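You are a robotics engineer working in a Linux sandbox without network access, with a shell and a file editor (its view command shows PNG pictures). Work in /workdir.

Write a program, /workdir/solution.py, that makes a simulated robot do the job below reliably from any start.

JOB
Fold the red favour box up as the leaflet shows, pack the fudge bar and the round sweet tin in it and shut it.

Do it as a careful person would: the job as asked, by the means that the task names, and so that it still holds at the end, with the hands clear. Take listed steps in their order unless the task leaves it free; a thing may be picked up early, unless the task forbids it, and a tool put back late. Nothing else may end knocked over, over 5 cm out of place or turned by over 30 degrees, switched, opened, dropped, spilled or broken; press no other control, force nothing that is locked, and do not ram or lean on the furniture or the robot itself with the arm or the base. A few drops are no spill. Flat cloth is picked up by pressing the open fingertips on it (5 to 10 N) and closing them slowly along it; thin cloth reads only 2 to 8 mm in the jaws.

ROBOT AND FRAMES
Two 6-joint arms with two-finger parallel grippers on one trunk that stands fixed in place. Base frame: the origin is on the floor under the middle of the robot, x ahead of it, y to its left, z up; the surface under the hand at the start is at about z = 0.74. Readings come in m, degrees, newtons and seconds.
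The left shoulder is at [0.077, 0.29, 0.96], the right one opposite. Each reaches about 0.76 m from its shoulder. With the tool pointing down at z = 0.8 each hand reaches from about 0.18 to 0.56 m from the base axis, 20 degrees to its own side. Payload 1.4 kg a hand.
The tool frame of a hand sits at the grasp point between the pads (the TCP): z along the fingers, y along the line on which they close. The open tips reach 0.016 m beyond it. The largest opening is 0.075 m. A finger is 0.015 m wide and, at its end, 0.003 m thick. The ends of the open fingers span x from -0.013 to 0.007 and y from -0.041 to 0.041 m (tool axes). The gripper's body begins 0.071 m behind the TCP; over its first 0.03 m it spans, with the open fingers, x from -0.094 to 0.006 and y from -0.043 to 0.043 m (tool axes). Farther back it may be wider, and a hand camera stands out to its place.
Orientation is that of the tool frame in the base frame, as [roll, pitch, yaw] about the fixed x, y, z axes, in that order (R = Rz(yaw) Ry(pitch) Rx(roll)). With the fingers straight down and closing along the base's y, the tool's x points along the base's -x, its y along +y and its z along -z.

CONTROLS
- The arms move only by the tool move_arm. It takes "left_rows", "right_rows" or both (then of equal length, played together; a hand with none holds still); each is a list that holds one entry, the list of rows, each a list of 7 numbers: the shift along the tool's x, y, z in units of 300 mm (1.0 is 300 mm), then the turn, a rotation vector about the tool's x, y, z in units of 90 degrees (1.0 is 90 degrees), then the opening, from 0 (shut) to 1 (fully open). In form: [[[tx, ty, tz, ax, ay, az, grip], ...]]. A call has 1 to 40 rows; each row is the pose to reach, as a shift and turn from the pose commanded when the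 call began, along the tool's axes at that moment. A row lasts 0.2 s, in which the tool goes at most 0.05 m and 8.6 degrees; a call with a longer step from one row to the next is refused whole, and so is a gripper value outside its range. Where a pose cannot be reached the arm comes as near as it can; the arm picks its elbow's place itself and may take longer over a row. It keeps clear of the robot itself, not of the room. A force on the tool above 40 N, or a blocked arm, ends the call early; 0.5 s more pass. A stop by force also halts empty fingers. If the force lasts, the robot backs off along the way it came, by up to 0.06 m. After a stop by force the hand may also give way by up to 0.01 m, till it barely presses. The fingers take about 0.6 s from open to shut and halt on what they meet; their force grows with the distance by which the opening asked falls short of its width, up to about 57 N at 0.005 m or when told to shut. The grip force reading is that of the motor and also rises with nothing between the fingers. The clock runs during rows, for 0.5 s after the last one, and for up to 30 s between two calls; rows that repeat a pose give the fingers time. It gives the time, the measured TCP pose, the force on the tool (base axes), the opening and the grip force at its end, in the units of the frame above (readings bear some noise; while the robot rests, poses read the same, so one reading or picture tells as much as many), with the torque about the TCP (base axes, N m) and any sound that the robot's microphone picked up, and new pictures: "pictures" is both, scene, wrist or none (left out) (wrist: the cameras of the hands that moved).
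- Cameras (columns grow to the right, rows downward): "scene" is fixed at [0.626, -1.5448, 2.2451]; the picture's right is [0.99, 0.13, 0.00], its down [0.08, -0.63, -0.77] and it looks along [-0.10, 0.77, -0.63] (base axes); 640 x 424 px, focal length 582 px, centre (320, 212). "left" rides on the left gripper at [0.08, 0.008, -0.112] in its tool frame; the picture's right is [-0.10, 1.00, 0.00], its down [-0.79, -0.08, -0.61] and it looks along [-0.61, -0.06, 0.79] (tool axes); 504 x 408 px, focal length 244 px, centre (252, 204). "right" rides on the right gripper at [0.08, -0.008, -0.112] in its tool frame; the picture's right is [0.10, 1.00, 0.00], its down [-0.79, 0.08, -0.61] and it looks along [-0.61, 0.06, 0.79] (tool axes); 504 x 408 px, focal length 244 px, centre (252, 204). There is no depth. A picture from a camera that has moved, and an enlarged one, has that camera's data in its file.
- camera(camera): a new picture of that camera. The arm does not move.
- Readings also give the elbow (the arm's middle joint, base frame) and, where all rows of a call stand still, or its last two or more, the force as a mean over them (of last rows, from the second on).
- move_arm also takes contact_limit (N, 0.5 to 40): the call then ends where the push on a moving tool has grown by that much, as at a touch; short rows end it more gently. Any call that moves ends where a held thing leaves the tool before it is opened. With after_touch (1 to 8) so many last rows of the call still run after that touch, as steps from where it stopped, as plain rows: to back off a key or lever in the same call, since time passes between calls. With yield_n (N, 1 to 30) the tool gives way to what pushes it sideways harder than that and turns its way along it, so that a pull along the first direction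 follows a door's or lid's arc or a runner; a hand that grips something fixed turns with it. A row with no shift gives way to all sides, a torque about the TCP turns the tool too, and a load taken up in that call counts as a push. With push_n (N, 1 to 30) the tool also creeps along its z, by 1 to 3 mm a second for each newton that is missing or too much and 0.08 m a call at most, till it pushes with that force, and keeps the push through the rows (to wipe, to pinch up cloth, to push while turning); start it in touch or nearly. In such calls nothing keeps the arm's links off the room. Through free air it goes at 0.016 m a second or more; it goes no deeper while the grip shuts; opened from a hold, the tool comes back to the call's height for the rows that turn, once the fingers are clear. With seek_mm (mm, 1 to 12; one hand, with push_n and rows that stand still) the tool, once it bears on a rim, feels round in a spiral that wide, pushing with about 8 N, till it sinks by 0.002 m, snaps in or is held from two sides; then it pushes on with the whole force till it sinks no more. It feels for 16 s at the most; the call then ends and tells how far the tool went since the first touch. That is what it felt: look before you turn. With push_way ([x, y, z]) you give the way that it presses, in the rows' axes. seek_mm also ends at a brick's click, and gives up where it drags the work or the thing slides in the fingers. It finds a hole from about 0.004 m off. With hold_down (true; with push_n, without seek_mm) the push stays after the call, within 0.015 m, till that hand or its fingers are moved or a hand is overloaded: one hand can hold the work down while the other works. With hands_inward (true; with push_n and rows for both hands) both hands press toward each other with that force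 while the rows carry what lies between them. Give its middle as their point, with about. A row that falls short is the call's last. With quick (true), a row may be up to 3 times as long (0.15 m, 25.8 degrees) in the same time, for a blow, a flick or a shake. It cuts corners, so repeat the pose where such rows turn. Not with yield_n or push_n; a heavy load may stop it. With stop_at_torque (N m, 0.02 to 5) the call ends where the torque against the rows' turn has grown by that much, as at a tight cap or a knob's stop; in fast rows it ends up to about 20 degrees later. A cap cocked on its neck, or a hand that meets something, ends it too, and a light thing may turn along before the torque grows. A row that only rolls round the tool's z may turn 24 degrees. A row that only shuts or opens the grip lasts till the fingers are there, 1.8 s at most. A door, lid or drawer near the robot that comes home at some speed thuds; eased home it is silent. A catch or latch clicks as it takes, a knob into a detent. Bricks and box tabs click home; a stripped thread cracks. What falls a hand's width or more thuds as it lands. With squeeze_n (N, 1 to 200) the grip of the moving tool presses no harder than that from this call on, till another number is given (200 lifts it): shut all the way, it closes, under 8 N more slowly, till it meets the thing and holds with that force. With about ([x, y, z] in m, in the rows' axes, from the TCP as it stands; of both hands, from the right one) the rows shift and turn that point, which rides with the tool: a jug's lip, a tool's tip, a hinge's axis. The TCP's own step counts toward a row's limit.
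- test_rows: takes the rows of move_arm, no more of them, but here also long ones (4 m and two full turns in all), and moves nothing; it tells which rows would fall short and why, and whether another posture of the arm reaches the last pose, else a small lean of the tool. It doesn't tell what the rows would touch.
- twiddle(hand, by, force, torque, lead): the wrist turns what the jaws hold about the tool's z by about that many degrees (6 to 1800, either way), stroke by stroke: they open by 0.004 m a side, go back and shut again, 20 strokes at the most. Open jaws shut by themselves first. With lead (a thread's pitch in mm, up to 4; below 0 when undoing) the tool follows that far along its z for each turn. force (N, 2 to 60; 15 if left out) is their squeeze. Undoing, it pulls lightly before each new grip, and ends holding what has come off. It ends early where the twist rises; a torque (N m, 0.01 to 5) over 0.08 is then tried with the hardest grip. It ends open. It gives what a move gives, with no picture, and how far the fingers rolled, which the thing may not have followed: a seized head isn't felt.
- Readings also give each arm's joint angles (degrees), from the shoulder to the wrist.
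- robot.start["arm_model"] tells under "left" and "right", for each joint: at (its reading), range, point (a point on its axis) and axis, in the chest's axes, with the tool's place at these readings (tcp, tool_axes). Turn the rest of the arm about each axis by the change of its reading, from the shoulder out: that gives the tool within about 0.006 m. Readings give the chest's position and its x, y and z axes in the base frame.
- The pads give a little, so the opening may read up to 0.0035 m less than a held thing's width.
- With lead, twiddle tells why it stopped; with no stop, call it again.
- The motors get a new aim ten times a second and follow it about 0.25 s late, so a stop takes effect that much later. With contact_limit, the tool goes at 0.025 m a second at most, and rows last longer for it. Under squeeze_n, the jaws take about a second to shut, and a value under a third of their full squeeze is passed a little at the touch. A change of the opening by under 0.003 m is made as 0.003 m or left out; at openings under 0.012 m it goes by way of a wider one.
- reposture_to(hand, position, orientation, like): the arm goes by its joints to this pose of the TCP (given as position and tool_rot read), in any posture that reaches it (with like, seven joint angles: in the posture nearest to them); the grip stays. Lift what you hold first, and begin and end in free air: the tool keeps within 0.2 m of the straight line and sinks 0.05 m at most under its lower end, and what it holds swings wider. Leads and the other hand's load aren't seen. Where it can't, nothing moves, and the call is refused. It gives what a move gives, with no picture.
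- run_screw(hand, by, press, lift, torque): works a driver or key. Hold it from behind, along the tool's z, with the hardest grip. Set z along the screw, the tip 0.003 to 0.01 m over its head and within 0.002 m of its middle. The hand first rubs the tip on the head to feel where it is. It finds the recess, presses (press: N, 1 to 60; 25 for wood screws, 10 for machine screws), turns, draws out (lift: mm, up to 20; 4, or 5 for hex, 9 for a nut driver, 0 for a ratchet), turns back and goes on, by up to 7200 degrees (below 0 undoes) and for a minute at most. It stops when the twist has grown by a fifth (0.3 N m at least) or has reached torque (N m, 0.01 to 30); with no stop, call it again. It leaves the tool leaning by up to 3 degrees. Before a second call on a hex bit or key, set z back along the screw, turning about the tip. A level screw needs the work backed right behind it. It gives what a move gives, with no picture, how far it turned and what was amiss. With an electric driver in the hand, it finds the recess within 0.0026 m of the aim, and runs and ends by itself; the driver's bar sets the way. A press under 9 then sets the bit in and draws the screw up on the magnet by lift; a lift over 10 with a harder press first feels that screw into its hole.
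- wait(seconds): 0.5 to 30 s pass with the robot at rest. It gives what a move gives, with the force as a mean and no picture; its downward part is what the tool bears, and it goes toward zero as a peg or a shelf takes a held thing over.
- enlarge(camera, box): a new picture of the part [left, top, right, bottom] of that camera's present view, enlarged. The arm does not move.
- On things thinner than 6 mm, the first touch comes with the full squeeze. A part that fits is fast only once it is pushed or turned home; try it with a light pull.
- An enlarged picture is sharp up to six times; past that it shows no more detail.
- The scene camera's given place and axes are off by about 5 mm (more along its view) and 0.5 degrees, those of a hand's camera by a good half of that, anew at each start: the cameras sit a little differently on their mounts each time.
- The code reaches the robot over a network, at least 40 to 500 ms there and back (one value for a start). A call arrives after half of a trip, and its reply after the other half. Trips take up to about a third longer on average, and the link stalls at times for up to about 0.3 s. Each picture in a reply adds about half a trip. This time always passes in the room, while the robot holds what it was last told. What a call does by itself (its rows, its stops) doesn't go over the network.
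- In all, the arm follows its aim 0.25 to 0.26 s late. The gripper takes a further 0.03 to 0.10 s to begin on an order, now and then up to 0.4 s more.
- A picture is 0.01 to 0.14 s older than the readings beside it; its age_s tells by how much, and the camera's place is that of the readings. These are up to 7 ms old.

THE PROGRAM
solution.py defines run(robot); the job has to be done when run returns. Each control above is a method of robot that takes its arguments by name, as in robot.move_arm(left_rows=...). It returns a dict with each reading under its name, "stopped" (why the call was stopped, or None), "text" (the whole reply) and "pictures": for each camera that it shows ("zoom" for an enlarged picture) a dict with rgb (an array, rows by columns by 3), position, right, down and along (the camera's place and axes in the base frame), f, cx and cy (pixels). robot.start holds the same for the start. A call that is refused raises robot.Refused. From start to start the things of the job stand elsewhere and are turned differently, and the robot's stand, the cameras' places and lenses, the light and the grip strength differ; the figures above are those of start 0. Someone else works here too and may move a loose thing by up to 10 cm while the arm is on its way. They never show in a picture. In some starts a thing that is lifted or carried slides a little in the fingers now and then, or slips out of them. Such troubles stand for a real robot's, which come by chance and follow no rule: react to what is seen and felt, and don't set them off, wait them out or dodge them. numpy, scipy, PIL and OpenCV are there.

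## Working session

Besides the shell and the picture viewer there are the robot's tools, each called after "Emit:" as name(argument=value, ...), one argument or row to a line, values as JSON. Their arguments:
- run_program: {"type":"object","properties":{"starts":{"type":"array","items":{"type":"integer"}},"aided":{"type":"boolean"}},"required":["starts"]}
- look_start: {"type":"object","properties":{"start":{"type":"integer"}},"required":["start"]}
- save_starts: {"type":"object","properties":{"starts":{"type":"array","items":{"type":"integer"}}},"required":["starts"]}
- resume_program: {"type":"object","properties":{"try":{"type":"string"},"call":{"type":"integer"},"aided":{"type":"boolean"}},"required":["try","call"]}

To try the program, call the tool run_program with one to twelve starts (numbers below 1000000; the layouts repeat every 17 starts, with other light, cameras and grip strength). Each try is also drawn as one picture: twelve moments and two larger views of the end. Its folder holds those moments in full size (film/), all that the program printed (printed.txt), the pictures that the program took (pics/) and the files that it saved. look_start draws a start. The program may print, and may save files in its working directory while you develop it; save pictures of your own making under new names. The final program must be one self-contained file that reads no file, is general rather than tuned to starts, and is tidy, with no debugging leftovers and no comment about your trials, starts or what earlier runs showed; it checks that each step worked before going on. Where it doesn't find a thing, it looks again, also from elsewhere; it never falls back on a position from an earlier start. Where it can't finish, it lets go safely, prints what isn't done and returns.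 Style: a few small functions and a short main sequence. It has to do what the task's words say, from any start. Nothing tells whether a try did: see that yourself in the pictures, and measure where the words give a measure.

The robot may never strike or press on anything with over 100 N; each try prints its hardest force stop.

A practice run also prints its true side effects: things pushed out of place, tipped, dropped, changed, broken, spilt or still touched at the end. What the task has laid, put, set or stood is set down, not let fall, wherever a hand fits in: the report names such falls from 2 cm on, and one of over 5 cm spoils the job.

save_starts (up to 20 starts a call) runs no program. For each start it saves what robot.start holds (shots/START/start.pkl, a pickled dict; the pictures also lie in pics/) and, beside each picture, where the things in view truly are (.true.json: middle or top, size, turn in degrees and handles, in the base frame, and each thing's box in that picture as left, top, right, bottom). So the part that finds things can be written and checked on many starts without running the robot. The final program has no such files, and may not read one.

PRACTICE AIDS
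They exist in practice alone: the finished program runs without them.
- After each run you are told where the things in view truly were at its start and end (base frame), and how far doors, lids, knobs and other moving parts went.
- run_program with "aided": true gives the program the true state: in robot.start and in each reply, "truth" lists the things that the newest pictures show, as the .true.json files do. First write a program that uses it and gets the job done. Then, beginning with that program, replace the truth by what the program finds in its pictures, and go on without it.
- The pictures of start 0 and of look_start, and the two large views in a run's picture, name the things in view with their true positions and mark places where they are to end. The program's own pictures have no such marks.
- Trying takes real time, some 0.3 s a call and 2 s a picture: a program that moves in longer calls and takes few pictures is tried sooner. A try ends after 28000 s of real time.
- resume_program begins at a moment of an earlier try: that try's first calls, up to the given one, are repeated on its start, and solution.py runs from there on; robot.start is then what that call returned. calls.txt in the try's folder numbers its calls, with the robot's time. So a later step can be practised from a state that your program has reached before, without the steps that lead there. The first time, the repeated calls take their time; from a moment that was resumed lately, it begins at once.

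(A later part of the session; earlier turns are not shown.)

```bash
cd /workdir/dev && cat exp.py
```

```text
def see(arm,keep=False):
    t=arm.rig.tracker;shot=arm.shoot();t.reset(JITTER,JITTER_SPREAD,0)
    t.state,t.doubt,due,ok=t.fit(shot,t.state);save(overlay(t,shot,t.state,due,ok),'z' if keep else 'o')
    print(DEV['n'],'see',arm.hand[0],ok.sum(),due.sum(),(t.state[:2]*1000),t.state[5].round(1),*[f"{abbr(c)}:{t.angle(c):.0f}" for c in CREASES if abs(t.angle(c))>1.4],'true',tstr(True))
def moved(rig,mm=5,deg=2,**ang):
    t=rig.tracker;t.reset([0,1,5],[mm/1000,mm/1000,deg])
    for i,c in enumerate(CREASES):
        if abbr(c) in ang: t.reset([6+i],8,tang(c) if ang[abbr(c)] is None else ang[abbr(c)])
def down(arm,place,yaw=0,tilt=(0,0)):
    out=unit((place-FOOT[arm.hand])*(1,1,0));side=np.cross(Z,out)
    return hand_at(place,-Z+out*np.tan(np.radians(tilt[0]))+side*np.tan(np.radians(tilt[1])),-out*cos(yaw)-side*sin(yaw))
def park(arm): arm.travel(down(arm,np.array([.3,.33 if arm.hand=='left' else -.25,1.0])))
def st_cal(rig):
    DEV.pop('off',0)
    t=rig.tracker;t.state[:2]=tbox()[:2,3];t.state[5]=turn_of(tbox())[2]
    for a in rig.arms: a.synchronise()
    park(rig.left)
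    for a,views in((rig.right,[((.36,.04,.9),0,(35,0)),((.3,.05,.87),55,(25,10)),((.4,.05,.87),-55,(25,-10))]),(rig.left,[((.38,.2,.92),0,(25,0)),((.36,.15,.87),70,(0,25)),((.38,.28,.87),-70,(0,-25))])):
        for p,yaw,tilt in views: a.travel(down(a,np.array(p),yaw,tilt));see(a)
        if a is rig.right: park(a)
def sync(rig):
    t=rig.tracker;off=DEV.setdefault('off',t.state[:2]-tbox()[:2,3]);t.state[:2]=tbox()[:2,3]+off;t.state[5]=turn_of(tbox())[2];t.state[ANGLES]=[tang(c) for c in CREASES]
def look(arm,keep=False):
    rig=arm.rig;t=rig.tracker;shot=arm.shoot();sync(rig)
    if keep: save(shot.rgb)
def pinch(a,c,x,lean,cs,cycles):
    rig=a.rig;pt=lambda w:(.004,cs*w/2,TIP)
    def P(roll,w): return rig.hinge(c)@pose((x,-.005,CARD/2),roll*X)@hand_at((0,0,0),(-cs*sin(lean),0,-cos(lean)),cs*X,pt(w))
    a.travel(pose(.05*Z)@P(-1.6,JAWS));look(a)
    for k in range(cycles):
        a.move([pose(.006*Z)@P(-1.6,JAWS)],pace=.035);a.trim()
        a.move([P(-1.6,JAWS)]*2,force=[0*Z,-22*Z],point=pt(.06))
        w=apply(inv(PANELS[c].hinge),PANELS[c].outline)[:,1].max()+.004
        a.move([P(-1.6,w)],force=-22*Z,point=pt(.06),jaws=w-.02,squeeze_n=14);w=a.width;show(a,'squeezed',pt(w))
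        a.move([P(r,w) for r in(5,25,47)],force=-20*Z,point=pt(w));show(a,'rolled',pt(a.width))
        a.move([P(47,JAWS)]*2,force=[-8*Z,0*Z],point=pt(JAWS),jaws=JAWS,squeeze_n=200)
    a.move([pose(.05*Z)@P(20,JAWS)],pace=.035);show(a,'pinched');sync(rig)
def bend(a,c,angles,start,**kw):
    H=a.rig.hinge(c);G=inv(H@pose(turn=start*X))@a.goal
    a.move([H@pose(turn=k*X)@G for k in angles],**kw)
def tip(rig,p,u,cam): return rig.box@hand_at(np.array(p)/1000,-np.array(u,float),cam)
def hold(b,T,n=22): b.travel(pose(.04*Z)@T,jaws=0);b.move([T,T],force=[0*Z,-n*Z]);show(b,'hold')
def off(b,by=.05*Z): b.move([b.tool,pose(by)@b.tool])
def carry(a,x,y,yaw):
    rig=a.rig;sync(rig);G=pose((x,y,TABLE+CARD/2),yaw*Z);a.move([G@inv(rig.box)@a.goal],force=-2*Z,pace=.015);show(a,'carried');sync(rig)
def settle(a,c):
    """The held wall lies between the pads: move the box to match; returns the wall's angle."""
    rig=a.rig;t=rig.tracker;H=rig.hinge(c);T=inv(H)@a.tool;n=T[:3,1]*np.sign(T[1,1])
    B=H@pose((T[0,3],(T[:3,3]-T[0,3]*X)@n/n[1],0),np.degrees(np.arctan2(-n[0],n[1]))*Z)@pose(-T[0,3]*X)@inv(H)@rig.box
    t.state[:2]=B[:2,3];t.state[5]=turn_of(B)[2];k=90+np.degrees(np.arcsin(n[2]));t.state[6+CREASES.index(c)]=k
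    a.preload=a.preload+a.aim-a.joints;a.aim=a.joints
    print('settle',(t.state[:2]-DEV['off'])*1000,t.state[5].round(1),round(k),tstr(1));return k
def st_front(rig):
    a=rig.left;sync(rig);c='front wall'
    pinch(a,c,-.06,15,1,2)
    G=lambda k,r=.028:rig.hinge(c)@pose(turn=(k-90)*X)@hand_at((-.06,0,r),(-sin(15),0,-cos(15)),X)
    out=rig.hinge(c)[:3,1];a.move([pose(.028*out+.04*Z)@G(75,.014),pose(.028*out)@G(75,.014)])
    a.move([pose(.03*out)@G(75,.014),G(75,.028),G(75,.028)],jaws=[.045,0,0],pace=.008);show(a,'closed')
    k=settle(a,c)
    bend(a,c,[90,115,143],k,force=[-3*Z,-5*Z,-12*Z]);rig.call('wait',seconds=3);show(a,'over');bend(a,c,[110,85],143);show(a,'back');settle(a,c)
    x,y=rig.box[:2,3];carry(a,.36,.235,-50)
    a.move([a.goal,pose(.09*Z)@a.goal],jaws=JAWS);look(a);show(a,'free')
def crease_length(c):
    l=apply(inv(PANELS[c].hinge),PANELS[c].outline);return np.ptp(l[abs(l[:,1])<1e-4,0])
def torque(rig,c,k): return 4.5*crease_length(c)*np.radians(np.clip(k-rig.tracker.angle(c)+4,0,20))
def touch(rig,panel,xy,angles,n=0,off=0):
    P=rig.panels(angles);T=P[panel];return Step(tips_at(apply(T,np.r_[xy,-1.4-off]/1000)),P,n*T[:3,2])
def free(rig,p,angles=None): return Step(tips_at(apply(rig.box,np.array(p)/1000)),rig.panels(angles))
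def plan(a,steps,tag=''):
    P,c=a.plan(steps);print('plan',tag,a.hand[0],*[f'{i}:'+''.join(f'{n}{v:.0f}' for n,v in zip('jch',r) if v>3) for i,r in enumerate(c) if r.max()>3]);return P
def go(a,steps,P,i=0,j=None,pace=.012,**kw): a.move(P[i:j],force=[s.force for s in steps[i:j]],jaws=[s.jaws for s in steps[i:j]],pace=pace,**kw)
LEVEL=np.array([spin(Z,side)@spin(Y,180+tilt) for side in range(0,360,10) for tilt in range(-48,49,6)])
def press(b,xy,n,states,away=None,jaws=0):
    rig=b.rig;p=apply(rig.box,np.r_[xy,1.4]/1000);A=LEVEL if jaws else ATTITUDES
    if away: A=A[A[:,:3,2]@rig.box[:3,:3]@unit(np.array(away,float))<-cos(14)]
    P=tips_at(p,A);c=np.array([b.strain(Step(P,rig.panels(s),-8*Z,jaws))[1].sum(0) for s in states]);i=c.sum(0).argmin();T=P[i];print('press',b.hand[0],c[:,i].round(),-T[:3,2]@rig.box[:3,:3],T[:3,0]@rig.box[:3,:3])
    b.travel(pose(.02*Z)@T@pose(-.02*Z),jaws=jaws);b.move([T,T],force=[0*Z,-n*Z]);show(b,'hold')
def off(b): T=b.tool;b.move([T,pose(.02*Z)@T@pose(-.02*Z)])
def view(rig,eye=(-.1,.7,.35),**k): zoom(rig,(0,.03,.06),.22,eye)
def st_lift(rig):
    pinch(rig.left,'left lid wing',.08,25,-1,1)
def fork(place,normal,panels,n=0,jaws=JAWS,deep=0):
    d=ATTITUDES[:,:3,1]@normal
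    return Step(tips_at(place,ATTITUDES[SIDE*d>.8])@pose(SIDE*jaws/2*Y+deep*Z),panels,n*normal,jaws,False if deep else None)
def clamp(rig,panel,xy,angles,force=NO_FORCE,jaws=0,held=True,back=0):
    P=rig.panels(angles);return Step(P[panel]@tips_at(np.r_[xy,0]/1000,closing_along(SIDE*Z))@pose(-back*Z),P,force,jaws,held)
def dirs(rig,P): print((-P[:,:3,2]@rig.box[:3,:3]*10).T.round().astype(int))
def st_back(rig):
    a,b=rig.left,rig.right;c='back wall';w='left lid wing';B=rig.box
    press(b,(82,-40),25,[{c:k} for k in range(80,126,15)])
    S=[fork(apply(B,np.array(p)/1000),Z,rig.panels({w:v})) for p,v in(((-175,215,35),18),((-165,215,6),18),((-135,216,4),40))]
    for x,y,k,l in((-125,218,5,1),(-97,220,10,4),(-97,222,22,10),(-97,225,36,16),(-97,228,52,20),(-97,230,66,22)):
        P=rig.panels({c:k,'lid':l,w:35});S.append(fork(apply(P['lid'],np.array((x,y,-1.4))/1000),P['lid'][:3,2],P,torque(rig,c,k)/.16,JAWS,.02))
    F=lambda k:B[:3,:3]@(0,-sin(k),cos(k))*torque(rig,c,k)/.065;G=hand_at((-.08,.233,0),(cos(30),-sin(30),0),-Y)
    for k,l,f,j in((70,20,0*Z,0),(95,0,F(95),0),(110,-2,F(110),0),(120,-2,F(120),0),(90,0,0*Z,0),(80,0,0*Z,JAWS)):
        P=rig.panels({c:k,'lid':l,w:0});S.append(Step((P['lid']@G)[None],P,f,j,False))
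    P=plan(a,S);a.travel(P[0]);look(a);go(a,S,P,1,2);a.trim()
    for i,j in((2,5),(5,9),(9,10),(10,13)): go(a,S,P,i,j);show(a,j)
    rig.call('wait',seconds=3);b.shoot();show(a);go(a,S,P,13,15);a.move([P[-1]@pose(-.09*Z)]);look(a);off(b);show(a);park(b)
def st_w3(rig): sync(rig);park(rig.left);cheat(rig,fw=79)
def st_over(rig):
    a,b=rig.left,rig.right;c='back wall';B=rig.box
    press(b,(203,0),25,[{c:k} for k in range(70,150,15)],jaws=.055);k0=rig.tracker.angle(c)
    S=[touch(rig,c,(-88,124),{},0,15)]
    for k in np.linspace(k0,146,6):
        y=124-10*(k-k0)/(146-k0);n=torque(rig,c,k)/(y-66.5)*1000;s=touch(rig,c,(-88,y),{c:k},n);S.append(s._replace(force=s.force-.55*n*s.panels[c][:3,1]))
    S+=[touch(rig,c,(-88,118),{c:110},0,3),touch(rig,c,(-88,122),{c:80},0,10)]
    P=plan(a,S,c);dirs(rig,P);a.travel(P[0],jaws=0)
    for i,j in((1,4),(4,7),(7,9)): go(a,S,P,i,j);j==7 and (b.shoot(),view(rig));show(a,j)
    look(b);off(b);park(a);park(b)
def sweep(a,c,xy,k1,back=True,panel=None):
    rig=a.rig;k0=rig.tracker.angle(c);r=apply(inv(PANELS[c].hinge),np.r_[xy,0]/1000)[1]
    S=[touch(rig,c,xy,{},0,15)]+[touch(rig,c,xy,{c:k},torque(rig,c,k)/r) for k in np.linspace(k0,k1,2+int((k1-k0)/22))]
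    rest=.62*(k1-22);S+=[touch(rig,c,xy,{c:(k1+rest)/2},0,3),touch(rig,c,xy,{c:rest},0,10)]
    P=plan(a,S,c);a.travel(P[0],jaws=0);go(a,S,P,1,-2,.02);show(a,'swept');LOCAL(rig) and view(rig,(0,-.25,.75));go(a,S,P,-2,None,.02);look(a);show(a)
def st_ears(rig):
    for side,s,a in(('left',-1,rig.left),('right',1,rig.right)):
        b=rig.other(a);press(b,(-s*25,0),25,[{}],(-s*.5,-.1,.8))
        for end,e in(('back',1),('front',-1)): sweep(a,f'{side} {end} ear',(s*155,e*(102 if e>0 else 92)),145)
        off(b);park(a);park(b)
SIDE=-1
BOX=(.38,.23,-90)
def cheat(rig,**ang):
    s=rig.robot;s.d.joint('floor').qpos[:]=np.r_[BOX[:2],TABLE+CARD/2,cos(BOX[2]/2),0,0,sin(BOX[2]/2)]
    for c,i in zip(CREASES,s.ci):
        if abbr(c) in ang: s.d.qpos[i]=np.radians(ang[abbr(c)]);s.rest[CREASES.index(c)]=np.radians(ang[abbr(c)]+(3 if 'wall' in c and abbr(c)[0] in 'fb' else -3))
    rig.call('wait',seconds=.5);sync(rig)
def st_w(rig): sync(rig);park(rig.left);cheat(rig,fw=78,bw=78,llw=10)
def leaning(rig,away,tol=14): return ATTITUDES[ATTITUDES[:,:3,2]@rig.box[:3,:3]@unit(np.array(away,float))<-cos(tol)]
def chain(side,o,t,i): return {f'{side} outer wall':o,f'{side} wall top':t,f'{side} inner wall':i,**({f'{side} {e} ear':90 for e in('front','back')} if o>70 else {})}
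def finger(place,other,jaws,tol,panels,force,sg):
    A=closing_along(sg*other) if tol==0 else ATTITUDES[sg*ATTITUDES[:,:3,1]@other>cos(tol)]
    return Step(tips_at(place,A)@pose(sg*jaws/2*Y),panels,force,jaws,False if tol==0 else None)
def either(a,make,tag):
    S=min((make(sg) for sg in(1,-1)),key=lambda S:a.plan(S)[1].sum());return S,plan(a,S,tag)
def hold_front(b,x,away):
    rig=b.rig;c='front wall';P=rig.panels();H=P[c]@PANELS[c].hinge
    A=np.concatenate([H@tips_at((x,.03,0),closing_along(g*Z)) for g in(1,-1)]);A=A[A[:,:3,0]@H[:3,0]*x>=0]
    A=A[A[:,:3,2]@H[:3,:3]@(sin(away),cos(away),0)<-cos(9)]
    cost=b.strain(Step(A,P,-10*Z,0,True))[1].sum(0);T=A[cost.argmin()];print('hold',b.hand[0],cost.min().round(),(T[:3,0]@rig.box[:3,:3]).round(1))
    b.travel(pose(.055*H[:3,1])@T,jaws=.045);b.move([T,T],jaws=[.045,0]);show(b,'closed');k=settle(b,c)
def let_go(b): T=b.tool;b.move([T,T,pose(.06*Z)@T],jaws=[0,.04,.04])
def raise_side(a,side,s):
    rig=a.rig;b=rig.other(a);hold_front(b,s*.055,s*20);sync(rig);B=rig.box;n=f'{side} inner wall';G=b.goal;E=B@pose(-s*.108*X)
    S=[free(rig,(s*x,0,z),k and chain(side,*k)) for x,z,k in((268,14,None),(192,14,(30,4,3)),(188,40,(34,8,7)))]
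    S+=[touch(rig,n,(s*x,0),chain(side,*k),f,off) for x,k,f,off in((200,(42,6,5),1,0),(203,(60,7,6),1.5,0),(205,(78,8,7),2,0),(205,(96,10,8),2.5,0),(205,(70,3,2),0,0),(205,(42,0,0),0,8))]
    P=plan(a,S,side);a.travel(P[0],jaws=0);b.move([pose(.002*Z)@E@spin(Y,-s*15)@inv(E)@G]);show(b,'tilted')
    go(a,S,P,1,2);b.move([G,G],force=[0*Z,-15*Z]);go(a,S,P,2,7);b.shoot();show(a,'raised');go(a,S,P,7,9,.02);let_go(b);look(b);show(a)
SHOULDER=(-.082,0,-.048)
def bars(b,side,s):
    rig=b.rig;sync(rig);B=rig.box
    def spot(end,k,n,up=0,d=.027):
        e=1 if end=='back' else -1;c=f'{end} wall';p=apply(inv(B)@rig.panels({c:k})[f'{side} {end} ear'],(s*(.105+d),e*.1275,0));r=unit((p-(0,e*.0665,0))*(0,1,1))
        return p+up*Z,-n*r+(n>0)*e*np.cross(X,r)*torque(rig,c,k)/.068
    def P(back,front):
        (p,f),(q,g)=back,front;d=(p-q)*(0,1,1);w=min(JAWS,norm(d)-.006);d=unit(d);sh=norm(f)/(norm(f)+norm(g)+1e-9)
        A=spin(X,bearing(d[2],d[1]))@hand_at((0,0,0),(-s*sin(LEAN),0,-cos(LEAN)),-s*X,(-.03,s*(w/2+.003),-.011))
        return B@pose(p)@A,B[:3,:3]@(f+g),w,(-.03,s*w*(sh-.5),-.011)
    k,m=rig.tracker.angle('back wall'),rig.tracker.angle('front wall')
    def air(back): return P(back,(back[0]+(0,-.08,.016),0*Z))
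    def air0(front): return P((front[0]+(0,.0785,.02),0*Z),front)
    W0=[air0(spot('front',*v)) for v in((m,0,.02),(m,0,.003),(m,10),(95,12),(85,0,.002),(80,0,.02))]
    W1=[air(spot('back',*v)) for v in((k,0,.02),(k,0,.003),(k,10),((k+92)/2,12),(93,14))];m=78
    hold=(spot('back',92,0)[0],np.array((0,2,-15)))
    W2=[P(hold,spot('front',*v,d=.034)) for v in((m,0,.004),(m,9),((m+92)/2,11),(93,12))];W2.append((W2[-1][0],-30*Z,W2[-1][2],(-.03,0,-.011)))
    b.travel(W0[0][0]);b.trim()
    for W in(W0[1:],W1,W2):
        T,F,J,Q=zip(*W);b.move(T,force=F,jaws=J,point=Q,pace=.005);rig.other(b).shoot();zoom(rig,(s*.05,0,.06),.13,(-s*.25,-.1,.07));show(b,'bars')
    look(rig.other(b));sync(rig);rig.tracker.state[6:8]=90
LEAN=50
def st_w4(rig): sync(rig);park(rig.left);cheat(rig,fw=69,bw=58,llw=10,rfe=75,rbe=74,lfe=74,lbe=73,row=45)
def roll_side(a,side,s):
    rig=a.rig;b=rig.other(a);sync(rig);B=rig.box;out=s*B[:3,0];n=f'{side} inner wall'
    def make(sg):
        S=[]
        for x,k,off,jaws,tol,f in((216,None,12,0,70,(0,0)),(214,(58,10,8),0,0.02,60,(-2,0)),(213,(78,20,12),0,.06,45,(-2,-1)),(212,(91,50,12),0,JAWS,30,(-2,-2)),(211,(91,76,13),0,JAWS,20,(-2,-3)),(212,(91,95,25),0,JAWS,0,(-1,-3)),(214,(90,95,48),0,.058,0,(0,-3))):
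            P=rig.panels(k and chain(side,*k));S.append(finger(apply(P[n],np.array((s*x,0,-1.4-off))/1000),out,jaws,tol,P,f[0]*out+f[1]*Z,sg))
        for x,z,jaws,k,f in((86,24,.028,(90,66),-4),(100,22,.01,(90,90),-5)):
            S.append(finger(apply(B,np.array((s*x,0,z))/1000),out,jaws,0,rig.panels(chain(side,90,*k)),f*Z,sg))
        return S
    S,P=either(a,make,side);a.travel(P[0],jaws=0)
    for i,j in((1,4),(4,6),(6,8),(8,9)): go(a,S,P,i,j);a.shoot();show(a,j)
    a.move([P[-1]]*2,force=-6*Z,jaws=0);a.shoot();show(a,'nipped')
    a.move([P[-1],P[-1],pose(.06*Z)@P[-1]],jaws=[0,.04,.04]);look(a);show(a,'free')
EDGE=unit(np.array((-.032,0,-.033)))
def seat(a,side,s):
    rig=a.rig;b=rig.other(a);B=rig.box;e=ATTITUDES[:,:3,:3]@EDGE@B[:3,:3];A=ATTITUDES[(s*e[:,0]>.5)&(e[:,2]>0)&(e[:,2]<.3)];pt=(-.018,0,.001)
    P=pose(apply(B,(s*.101,0,.068)))@A@pose(np.negative(pt));c=a.strain(Step(P,rig.panels(),-10*Z,0,False))[1].sum(0);T=P[c.argmin()];print('seat',c.min(),(T[:3,:3]@EDGE@B[:3,:3]).round(2),(-T[:3,2]@B[:3,:3]).round(2))
    a.travel(pose(.02*Z)@T,jaws=0);a.trim()
    for f in(10,20,30): a.move([T,T],force=[-f*Z/2,-f*Z],point=pt);look(b);show(a,'top',pt)
    off(a);close(b,(s*.1,-.03,.003),.035);look(a);show(a)
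def st_rr(rig): raise_side(rig.right,'right',1)
def st_bars(rig): bars(rig.left,'left',-1)
def st_sr(rig): roll_side(rig.right,'right',1);off(rig.left);look(rig.left)
def st_rl(rig): park(rig.left);raise_side(rig.left,'left',-1)
def st_sl(rig): press(rig.right,(20,0),22,[{}],(.5,-.1,.8));roll_side(rig.left,'left',-1);off(rig.right);look(rig.right)
def st_redo(rig):
    a=rig.left;sync(rig);a.move([pose(-.1*rig.box[:3,0])@a.goal]);look(rig.right);show(a)
def st_toB(rig):
    b=rig.left;hold_front(b,.0,10);carry(b,*BOX);let_go(b);look(b);park(b)
def st_w2(rig):
    global BOX
    sync(rig);park(rig.left);o=BOX;BOX=(.36,.245,-52);cheat(rig,fw=79,bw=72,llw=10);BOX=o
def st_fing(rig):
    a=rig.left;p=DEV['scene'];at=np.array([.33,.12,.93]);d=unit((p['position']-at))
    print(d)
    A=np.concatenate([tips_at(at,closing_along(g*d)) for g in(1,-1)]);c=a.strain(Step(A,rig.panels()))[1].sum(0);T=A[c.argmin()];print(c.min())
    a.travel(T,jaws=0);zoom(rig,apply(inv(rig.box)@a.tool,(-.02,0,-.045)),.085)
    pickle.dump((a.tool,p),open('fing.pkl','wb'));park(a)
def shoulder(b,side,s):
    rig=b.rig;sync(rig);B=rig.box
    def P(p): return B@hand_at(p,(s*sin(LEAN),sin(PITCH),-cos(LEAN)),s*X,SHOULDER)
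    def spot(k): p=apply(inv(B)@rig.panels({'back wall':k})[f'{side} back ear'],(s*.1426,.1267,0));p[0]=s*.115;return p
    k=rig.tracker.angle('back wall')
    W=[(spot(k)+(0,.012,.02),(0,0,0)),(spot(k)+(0,.012,0),(0,-2,-6)),(spot((k+90)/2)+(0,.004,0),(0,-3,-10)),(spot(91)+(0,-.004,0),(0,-2,-14)),(spot(91)+(0,-.004,0),(0,-1,-25))]
    T=[P(w[0]) for w in W];F=[B[:3,:3]@w[1] for w in W]
    b.travel(T[0],jaws=0);b.trim()
    for i,j in((1,4),(4,5)): b.move(T[i:j],force=F[i:j],pace=.005,point=SHOULDER if j<5 else (-.06,0,0));show(b,'bars')
    zoom(rig,(s*.05,0,.06),.12,(-s*.25,-.1,.07));look(rig.other(b));show(b)
def st_sh(rig): rig.right.shift(.06*Z);off(rig.left);shoulder(rig.left,'left',-1)
def st_b1(rig): bars(rig.left,'left',-1)

def hold_side(b,side,s,y=0):
    rig=b.rig;B=rig.box;A=np.concatenate([B@tips_at((s*.1047,y,.026),closing_along(g*X)) for g in(1,-1)]);A=A[A[:,2,2]<-cos(40)]
    cost=b.strain(Step(A,rig.panels(),-10*Z,.01,True))[1].sum(0);T=A[cost.argmin()];print('hold',b.hand[0],cost.min().round(),(-T[:3,2]@B[:3,:3]).round(1))
    b.travel(pose(.06*Z)@T,jaws=.04);b.move([T,T],jaws=[.04,0]);show(b,'closed')
def st_top(rig):
    a=rig.right;sync(rig);park(rig.left);P=tips_at(apply(rig.box,(.104,0,.068)),leaning(rig,(.2,-.4,.9),25));c=a.strain(Step(P,rig.panels(),-10*Z))[1].sum(0);T=P[c.argmin()]
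    a.travel(pose(.02*Z)@T,jaws=0);a.trim();a.move([T,T],force=[0*Z,-20*Z]);look(rig.left);show(a,'top');off(a);look(rig.left);show(a)
def st_e2(rig):
    hold_side(rig.right,'right',1);rig.right.move([rig.right.goal],force=-10*Z)
    for end,e in(('back',1),('front',-1)): sweep(rig.left,f'left {end} ear',(-155,e*(102 if e>0 else 92)),162)
def st_rl(rig):
    a=rig.left;s=-1;side='left';b=rig.right;sync(rig);B=rig.box;n=f'{side} inner wall';G=b.goal;E=B@pose(-s*.108*X)
    S=[free(rig,(s*x,0,z),k and chain(side,*k)) for x,z,k in((268,14,None),(192,14,(30,4,3)),(188,40,(34,8,7)))]
    S+=[touch(rig,n,(s*x,0),chain(side,*k),f,off) for x,k,f,off in((200,(42,6,5),1,0),(203,(60,7,6),1.5,0),(205,(78,8,7),2,0),(205,(96,10,8),2.5,0),(205,(70,3,2),0,0),(205,(42,0,0),0,8))]
    P=plan(a,S,side);a.travel(P[0],jaws=0);b.move([pose(.002*Z)@E@spin(Y,-s*12)@inv(E)@G]);show(b,'tilted')
    go(a,S,P,1,2);b.move([G,G],force=[0*Z,-15*Z]);go(a,S,P,2,7);b.shoot();show(a,'raised');go(a,S,P,7,9,.02);look(b);show(a)
def st_sl(rig): roll_side(rig.left,'left',-1);let_go(rig.right);look(rig.right)
def close(a,at,half):
    rig=a.rig;sh=a.shoot();t=rig.tracker;t.state[JITTER]=0;T,M=t.camera(sh,t.state);p=apply(inv(T@M)@rig.box,at);u,v=project(sh,p);w=sh.focal*half/p[2]
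    save(rig.call('enlarge',camera=a.hand,box=[int(max(0,u-w*1.25)),int(max(0,v-w)),int(min(504,u+w*1.25)),int(min(408,v+w))])['pictures']['zoom']['rgb'])
def peek(a,eye,at):
    rig=a.rig;M=rig.tracker.mounts[a.hand];e,p=apply(rig.box,[eye,at]);A=ATTITUDES[(ATTITUDES@M)[:,:3,2]@unit(p-e)>cos(25)];P=pose(e)@A@pose(-M[:3,3])
    up=np.array([apply(inv(T@M),p)[1] for T in P]);P=P[up<-.01];c=a.strain(Step(P,rig.panels(),0*Z,JAWS))[1].sum(0);print('peek',c.min().round());a.travel(P[c.argmin()])
def st_top(rig):
    a=rig.right;b=rig.left;sync(rig);close(b,(.1,-.03,.003),.035)
    A=leaning(rig,(.1,-.3,.9),25);P=tips_at(apply(rig.box,(.099,0,.068)),A[abs(A[:,:3,0]@rig.box[:3,0])>.7]);c=a.strain(Step(P,rig.panels(),-10*Z))[1].sum(0);T=P[c.argmin()];print(c.min(),T[:3,:3].T@rig.box[:3,:3])
    a.travel(pose(.02*Z)@T,jaws=0);a.trim()
    for f in(10,20,30): a.move([T,T],force=[-f*Z/2,-f*Z]);look(b);show(a,'top')
    off(a);close(b,(.1,-.03,.003),.035);show(a)
    hold_side(a,'right',1);T=a.goal
    for w in(.0088,.013,.0095): a.move([T]*3,jaws=w,force=-20*Z*(w<.01));look(b);show(a,w)
    close(b,(.1,-.03,.003),.035);let_go(a);look(b);show(a)

def st_sr(rig): roll_side(rig.right,'right',1)
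def st_pr(rig): seat(rig.right,'right',1);off(rig.left);look(rig.left)
def st_sl(rig): roll_side(rig.left,'left',-1)
def st_pl(rig): seat(rig.left,'left',-1)
```

```bash
cd /workdir/dev && cat harness.py go.py last.sh dbg.py base.py
```

```text
# ================= dev harness
import builtins,pickle,base64,zlib,traceback,time
from PIL import Image
np.set_printoptions(precision=1,suppress=True,linewidth=200)
_log=open('log.txt','w');DEV=dict(n=0,T={},k=0,shots=[])
def print(*a): builtins.print(*a,file=_log,flush=True)
def LOCAL(rig): return type(rig.robot).__name__=='Sim'
def abbr(n): return ''.join(w[0] for w in n.split())
_call=Rig.call
def _logged(rig,control,**kw):
    r=_call(rig,control,**kw);DEV['n']+=1;DEV['rig']=rig
    for x in r.get('truth',[]): DEV['T'][x['name'].replace('red favour box ','')]=dict(x,n=DEV['n'])
    for l in r.get('text','').split('\n'):
        if l and not l.startswith(('clock','left_','right_','chest')) and not any(k in l for k in('joints allow','as was asked','its own','taken','stops so far')): print('  NOTE',DEV['n'],l[:200])
    for k in r:
        if 'sound' in k or 'hear' in k: print('  SOUND',DEV['n'],k,r[k])
    if 'click' in r.get('text',''): print('  CLICK',DEV['n'],[l for l in r['text'].split('\n') if 'click' in l])
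    if r.get('stopped') and LOCAL(rig): print('  STOP',r['stopped'])
    return r
Rig.call=_logged
def tbox():
    b=DEV['T']['red favour box'];return pose(b['centre'],b['yaw']*Z)
def tang(c): return DEV['T'].get(c,{}).get('now',0)
def tstr(every=False):
    if 'red favour box' not in DEV['T']: return ''
    b=DEV['T']['red favour box'];old=DEV.setdefault('old',{});o=f"[{b['centre'][0]*1000:.0f} {b['centre'][1]*1000:.0f} {b['centre'][2]*1000-741.4:.0f} {b['yaw']:.0f} {b.get('tilt')}]"
    for c in CREASES:
        if abs(tang(c)-(0 if every else old.get(c,0)))>1.4: o+=f" {abbr(c)}:{tang(c):.0f}";old[c]=tang(c)
    return o
def show(arm,tag='',pt=(0,0,TIP)):
    rig=arm.rig;B=inv(rig.box);t=''
    if LOCAL(rig): t=' '.join(f"{a}/{abbr(b) if b!='table' else 'T'}={f:.0f}" for (a,b),f in rig.robot.touch.items() if f>.3);rig.robot.touch.clear()
    I=lambda v:' '.join(str(int(round(x))) for x in v)
    print(DEV['n'],tag,arm.hand[0],'tip',I(apply(B@arm.tool,pt)*1000),'err',I((apply(B@arm.tool,pt)-apply(B@arm.goal,pt))*1000),'F',I(B[:3,:3]@rig.readings[arm.hand+'_ft_force']),f"w{arm.width*1000:.1f}/{rig.readings[arm.hand+'_grip_force']:.0f}",tstr(),t)
def save(im,name=None):
    DEV['k']+=1;Image.fromarray(im).save(f"{name or 'z'}{DEV['k']}.png")
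def zoom(rig,at=(0,0,.05),half=.16,eye=(.5,-.3,.35)):
    P=apply(rig.box,at)
    if LOCAL(rig): return save(rig.robot.view(apply(rig.box,np.add(at,eye)),P,150*norm(eye)/half))
    p=DEV['scene'];d=P-p['position'];z=d@p['along'];u=p['cx']+p['f']*(d@p['right'])/z;v=p['cy']+p['f']*(d@p['down'])/z;w=p['f']*half/z
    save(rig.call('enlarge',camera='scene',box=[int(max(0,u-w*1.3)),int(max(0,v-w)),int(min(640,u+w*1.3)),int(min(424,v+w))])['pictures']['zoom']['rgb'])
def overlay(t,shot,x,due,ok):
    im=shot.rgb.copy()
    for q,o in zip(project(shot,t.edges(shot,x)[0])[due],ok[due]): cv2.circle(im,tuple(q.round().astype(int).tolist()),1,(0,255,0) if o else (0,0,255),-1)
    return im
_shoot=Arm.shoot
def _kept(arm):
    s=_shoot(arm);t=arm.rig.tracker
    pickle.dump(dict(shot=tuple(s._replace(rgb=cv2.imencode('.png',s.rgb)[1])),state=t.state,doubt=t.doubt,mounts=t.mounts,T=DEV['T'],n=DEV['n']),open(f"shot{DEV['n']:03d}.pkl",'wb'));return s
Arm.shoot=_kept
def mark(rig,name):
    st=dict(dev={k:v for k,v in DEV.items() if k!='rig'},tracker=rig.tracker.__dict__,arms=[{k:v for k,v in a.__dict__.items() if k!='rig'} for a in rig.arms],
            rig={k:v for k,v in rig.__dict__.items() if k not in('robot','readings','left','right','arms','tracker')},readings={k:v for k,v in rig.readings.items() if k not in('pictures','truth','arm_model')})
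    pickle.dump(st,open(f'mark_{name}.pkl','wb'));print('MARK',name,DEV['n'],f"t={rig.readings['clock']:.0f}",tstr(True))
    if LOCAL(rig): pickle.dump(rig.robot,open(f'sim_{name}.pkl','wb'))
def restore(robot,st):
    rig=Rig.__new__(Rig);rig.__dict__.update(st['rig']);rig.robot=robot;rig.readings=st['readings'];rig.tracker=Tracker.__new__(Tracker);rig.tracker.__dict__.update(st['tracker']);DEV.update(st['dev']);DEV['k']=0
    rig.left,rig.right=rig.arms=Arm.__new__(Arm),Arm.__new__(Arm)
    for a,d in zip(rig.arms,st['arms']): a.__dict__.update(d);a.rig=rig
    return rig
def run(robot):
    if RESUME: rig=restore(robot,pickle.loads(zlib.decompress(base64.b64decode(RESUME))))
    else:
        rig=Rig(robot);DEV['scene']={k:v for k,v in robot.start['pictures']['scene'].items() if k!='rgb'}
        for x in robot.start.get('truth',[]): DEV['T'][x['name'].replace('red favour box ','')]=x
    try:
        for name in TODO: globals()['st_'+name](rig);mark(rig,name)
    except Exception: print((lambda t:t.strip().split(chr(10))[-1] if "Failed:" in t else t[-700:])(traceback.format_exc(-3)));show(rig.left);show(rig.right);zoom(rig)
_follow=Arm.follow
def _checked(arm,rows,**o):
    q=np.array([r[0] for r in rows]);m=np.minimum(q-LOWEST,HIGHEST-q).min(0)
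    if m.min()<0: print('  LIMIT',arm.hand,m)
    return _follow(arm,rows,**o)
Arm.follow=_checked
"""go.py real|local START stage,stage [from=mark[@rundir]] [k=v sim options]"""
import sys,os,glob,zlib,base64,pickle,re,time
os.environ['OPENBLAS_NUM_THREADS']='1'
sys.path.insert(0,'/workdir/dev')
mode,start,todo=sys.argv[1],int(sys.argv[2]),sys.argv[3].split(',');opt=dict(a.split('=',1) for a in sys.argv[4:])
frm=opt.pop('from',None);cols=int(opt.pop('cols',4));exp=opt.pop('exp','exp.py');quiet=opt.pop('q',0);wd=opt.pop('wd',f'/tmp/loc{start}');res=''
if frm:
    if mode=='local': f=f'{wd}/mark_{frm}.pkl'
    else: f=sorted(glob.glob(f"/workdir/runs/{frm.split('@')[1] if '@' in frm else ''}*_start{start}/mark_{frm.split('@')[0]}.pkl"))[-1]
    res=base64.b64encode(zlib.compress(open(f,'rb').read())).decode()
    if mode=='real': print('resume try',f.split('/')[-2],'call',pickle.load(open(f,'rb'))['dev']['n'])
src=''.join(open(f).read() for f in sorted(glob.glob('/workdir/dev/src/*.py')))+open('/workdir/dev/harness.py').read()+open('/workdir/dev/'+exp).read()+f'\nTODO={todo!r}\nRESUME={res!r}\n'+opt.pop('set','')+'\n'
if mode=='real': open('/workdir/solution.py','w').write(src);sys.exit()
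import sim,util
os.makedirs(wd,exist_ok=True);os.chdir(wd)
for f in glob.glob('*.png'): os.remove(f)
open('prog.py','w').write(src);t0=time.time()
robot=pickle.load(open(f'sim_{frm}.pkl','rb')) if frm else sim.Sim(start,**{k:eval(v) for k,v in opt.items()})
G={};exec(compile(src,wd+'/prog.py','exec'),G);G['run'](robot)
if not quiet:
    print(open('log.txt').read(),f'real {time.time()-t0:.0f}s')
    f=sorted(glob.glob('z*.png'),key=lambda s:int(re.findall(r'\d+',s)[0]))
    if f: util.montage(f,cols,'/workdir/pics/z.png')
#!/bin/bash
# print last run's output and make a montage of its z*.png
d=$(ls -d /workdir/runs/* | sort -V | tail -1); echo $d
[ -z "$Q" ] && cut -c1-${W:-260} $d/log.txt
cd /workdir/dev; python3 -c "
from util import *
import re
f=sorted(glob.glob('$d/z*.png'),key=lambda s:[int(x) for x in re.findall(r'\d+',os.path.basename(s))])
if f: montage(f,${1:-3},'/workdir/pics/z.png',${2:-1})
"
exec(open('/workdir/dev/exp.py').read())
_go=Rig.call
def _c(rig,control,**kw):
    s=rig.robot
    def hook(s):
        DEV['h']=DEV.get('h',0)+1
        if DEV['h']%EVERY==0:
            zoom(rig,AT,HALF,EYE);W=inv(s.body('floor'))
            print('   ',np.degrees(s.d.qpos[s.qi[HAND]]).round(),(apply(W@s.body(HAND),TIP*Z)*1000).round(),*[f"{abbr(c)}:{v:.0f}" for c,v in zip(CREASES,np.degrees(s.d.qpos[s.ci])) if abbr(c) in WATCH],*[f"{a}/{abbr(b)}={norm(f):.0f}" for (a,b),f in s.contacts().items() if a[0]==HAND[0].upper() and norm(f)>.3])
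    s.hook=hook if DEV['n']+1 in CALLS else None
    r=_go(rig,control,**kw);s.hook=None
    if DEV['n']>=max(CALLS): raise SystemExit
    return r
Rig.call=_c;EVERY=3;AT=(0,.05,.06);HALF=.2;EYE=(-.1,.7,.35);HAND='left';WATCH=[]
_run=run
def run(robot):
    try:_run(robot)
    except SystemExit: pass
import os;os.environ['OPENBLAS_NUM_THREADS']='1'
import glob,util,pickle,sys
for _f in sorted(glob.glob('/workdir/dev/src/*.py')): exec(compile(open(_f).read(),_f,'exec'))
np.set_printoptions(precision=1,suppress=True,linewidth=200)
LAY=[(*b['centre'][:2],b['yaw']) for s in range(17) for b in [util.truth(s)['red favour box']]]
def boxpose(x,y,yaw): return pose((x,y,TABLE+CARD/2),yaw*Z)
def margin(hand,T,w=0):
    q=joints_for(hand,T);b=hull(link_poses(hand,q),w)
    return min((q-LOWEST).min(),(HIGHEST-q).min()),(norm(b-b.clip(*BEAM),axis=1)-BALL_RADIUS).min()
```

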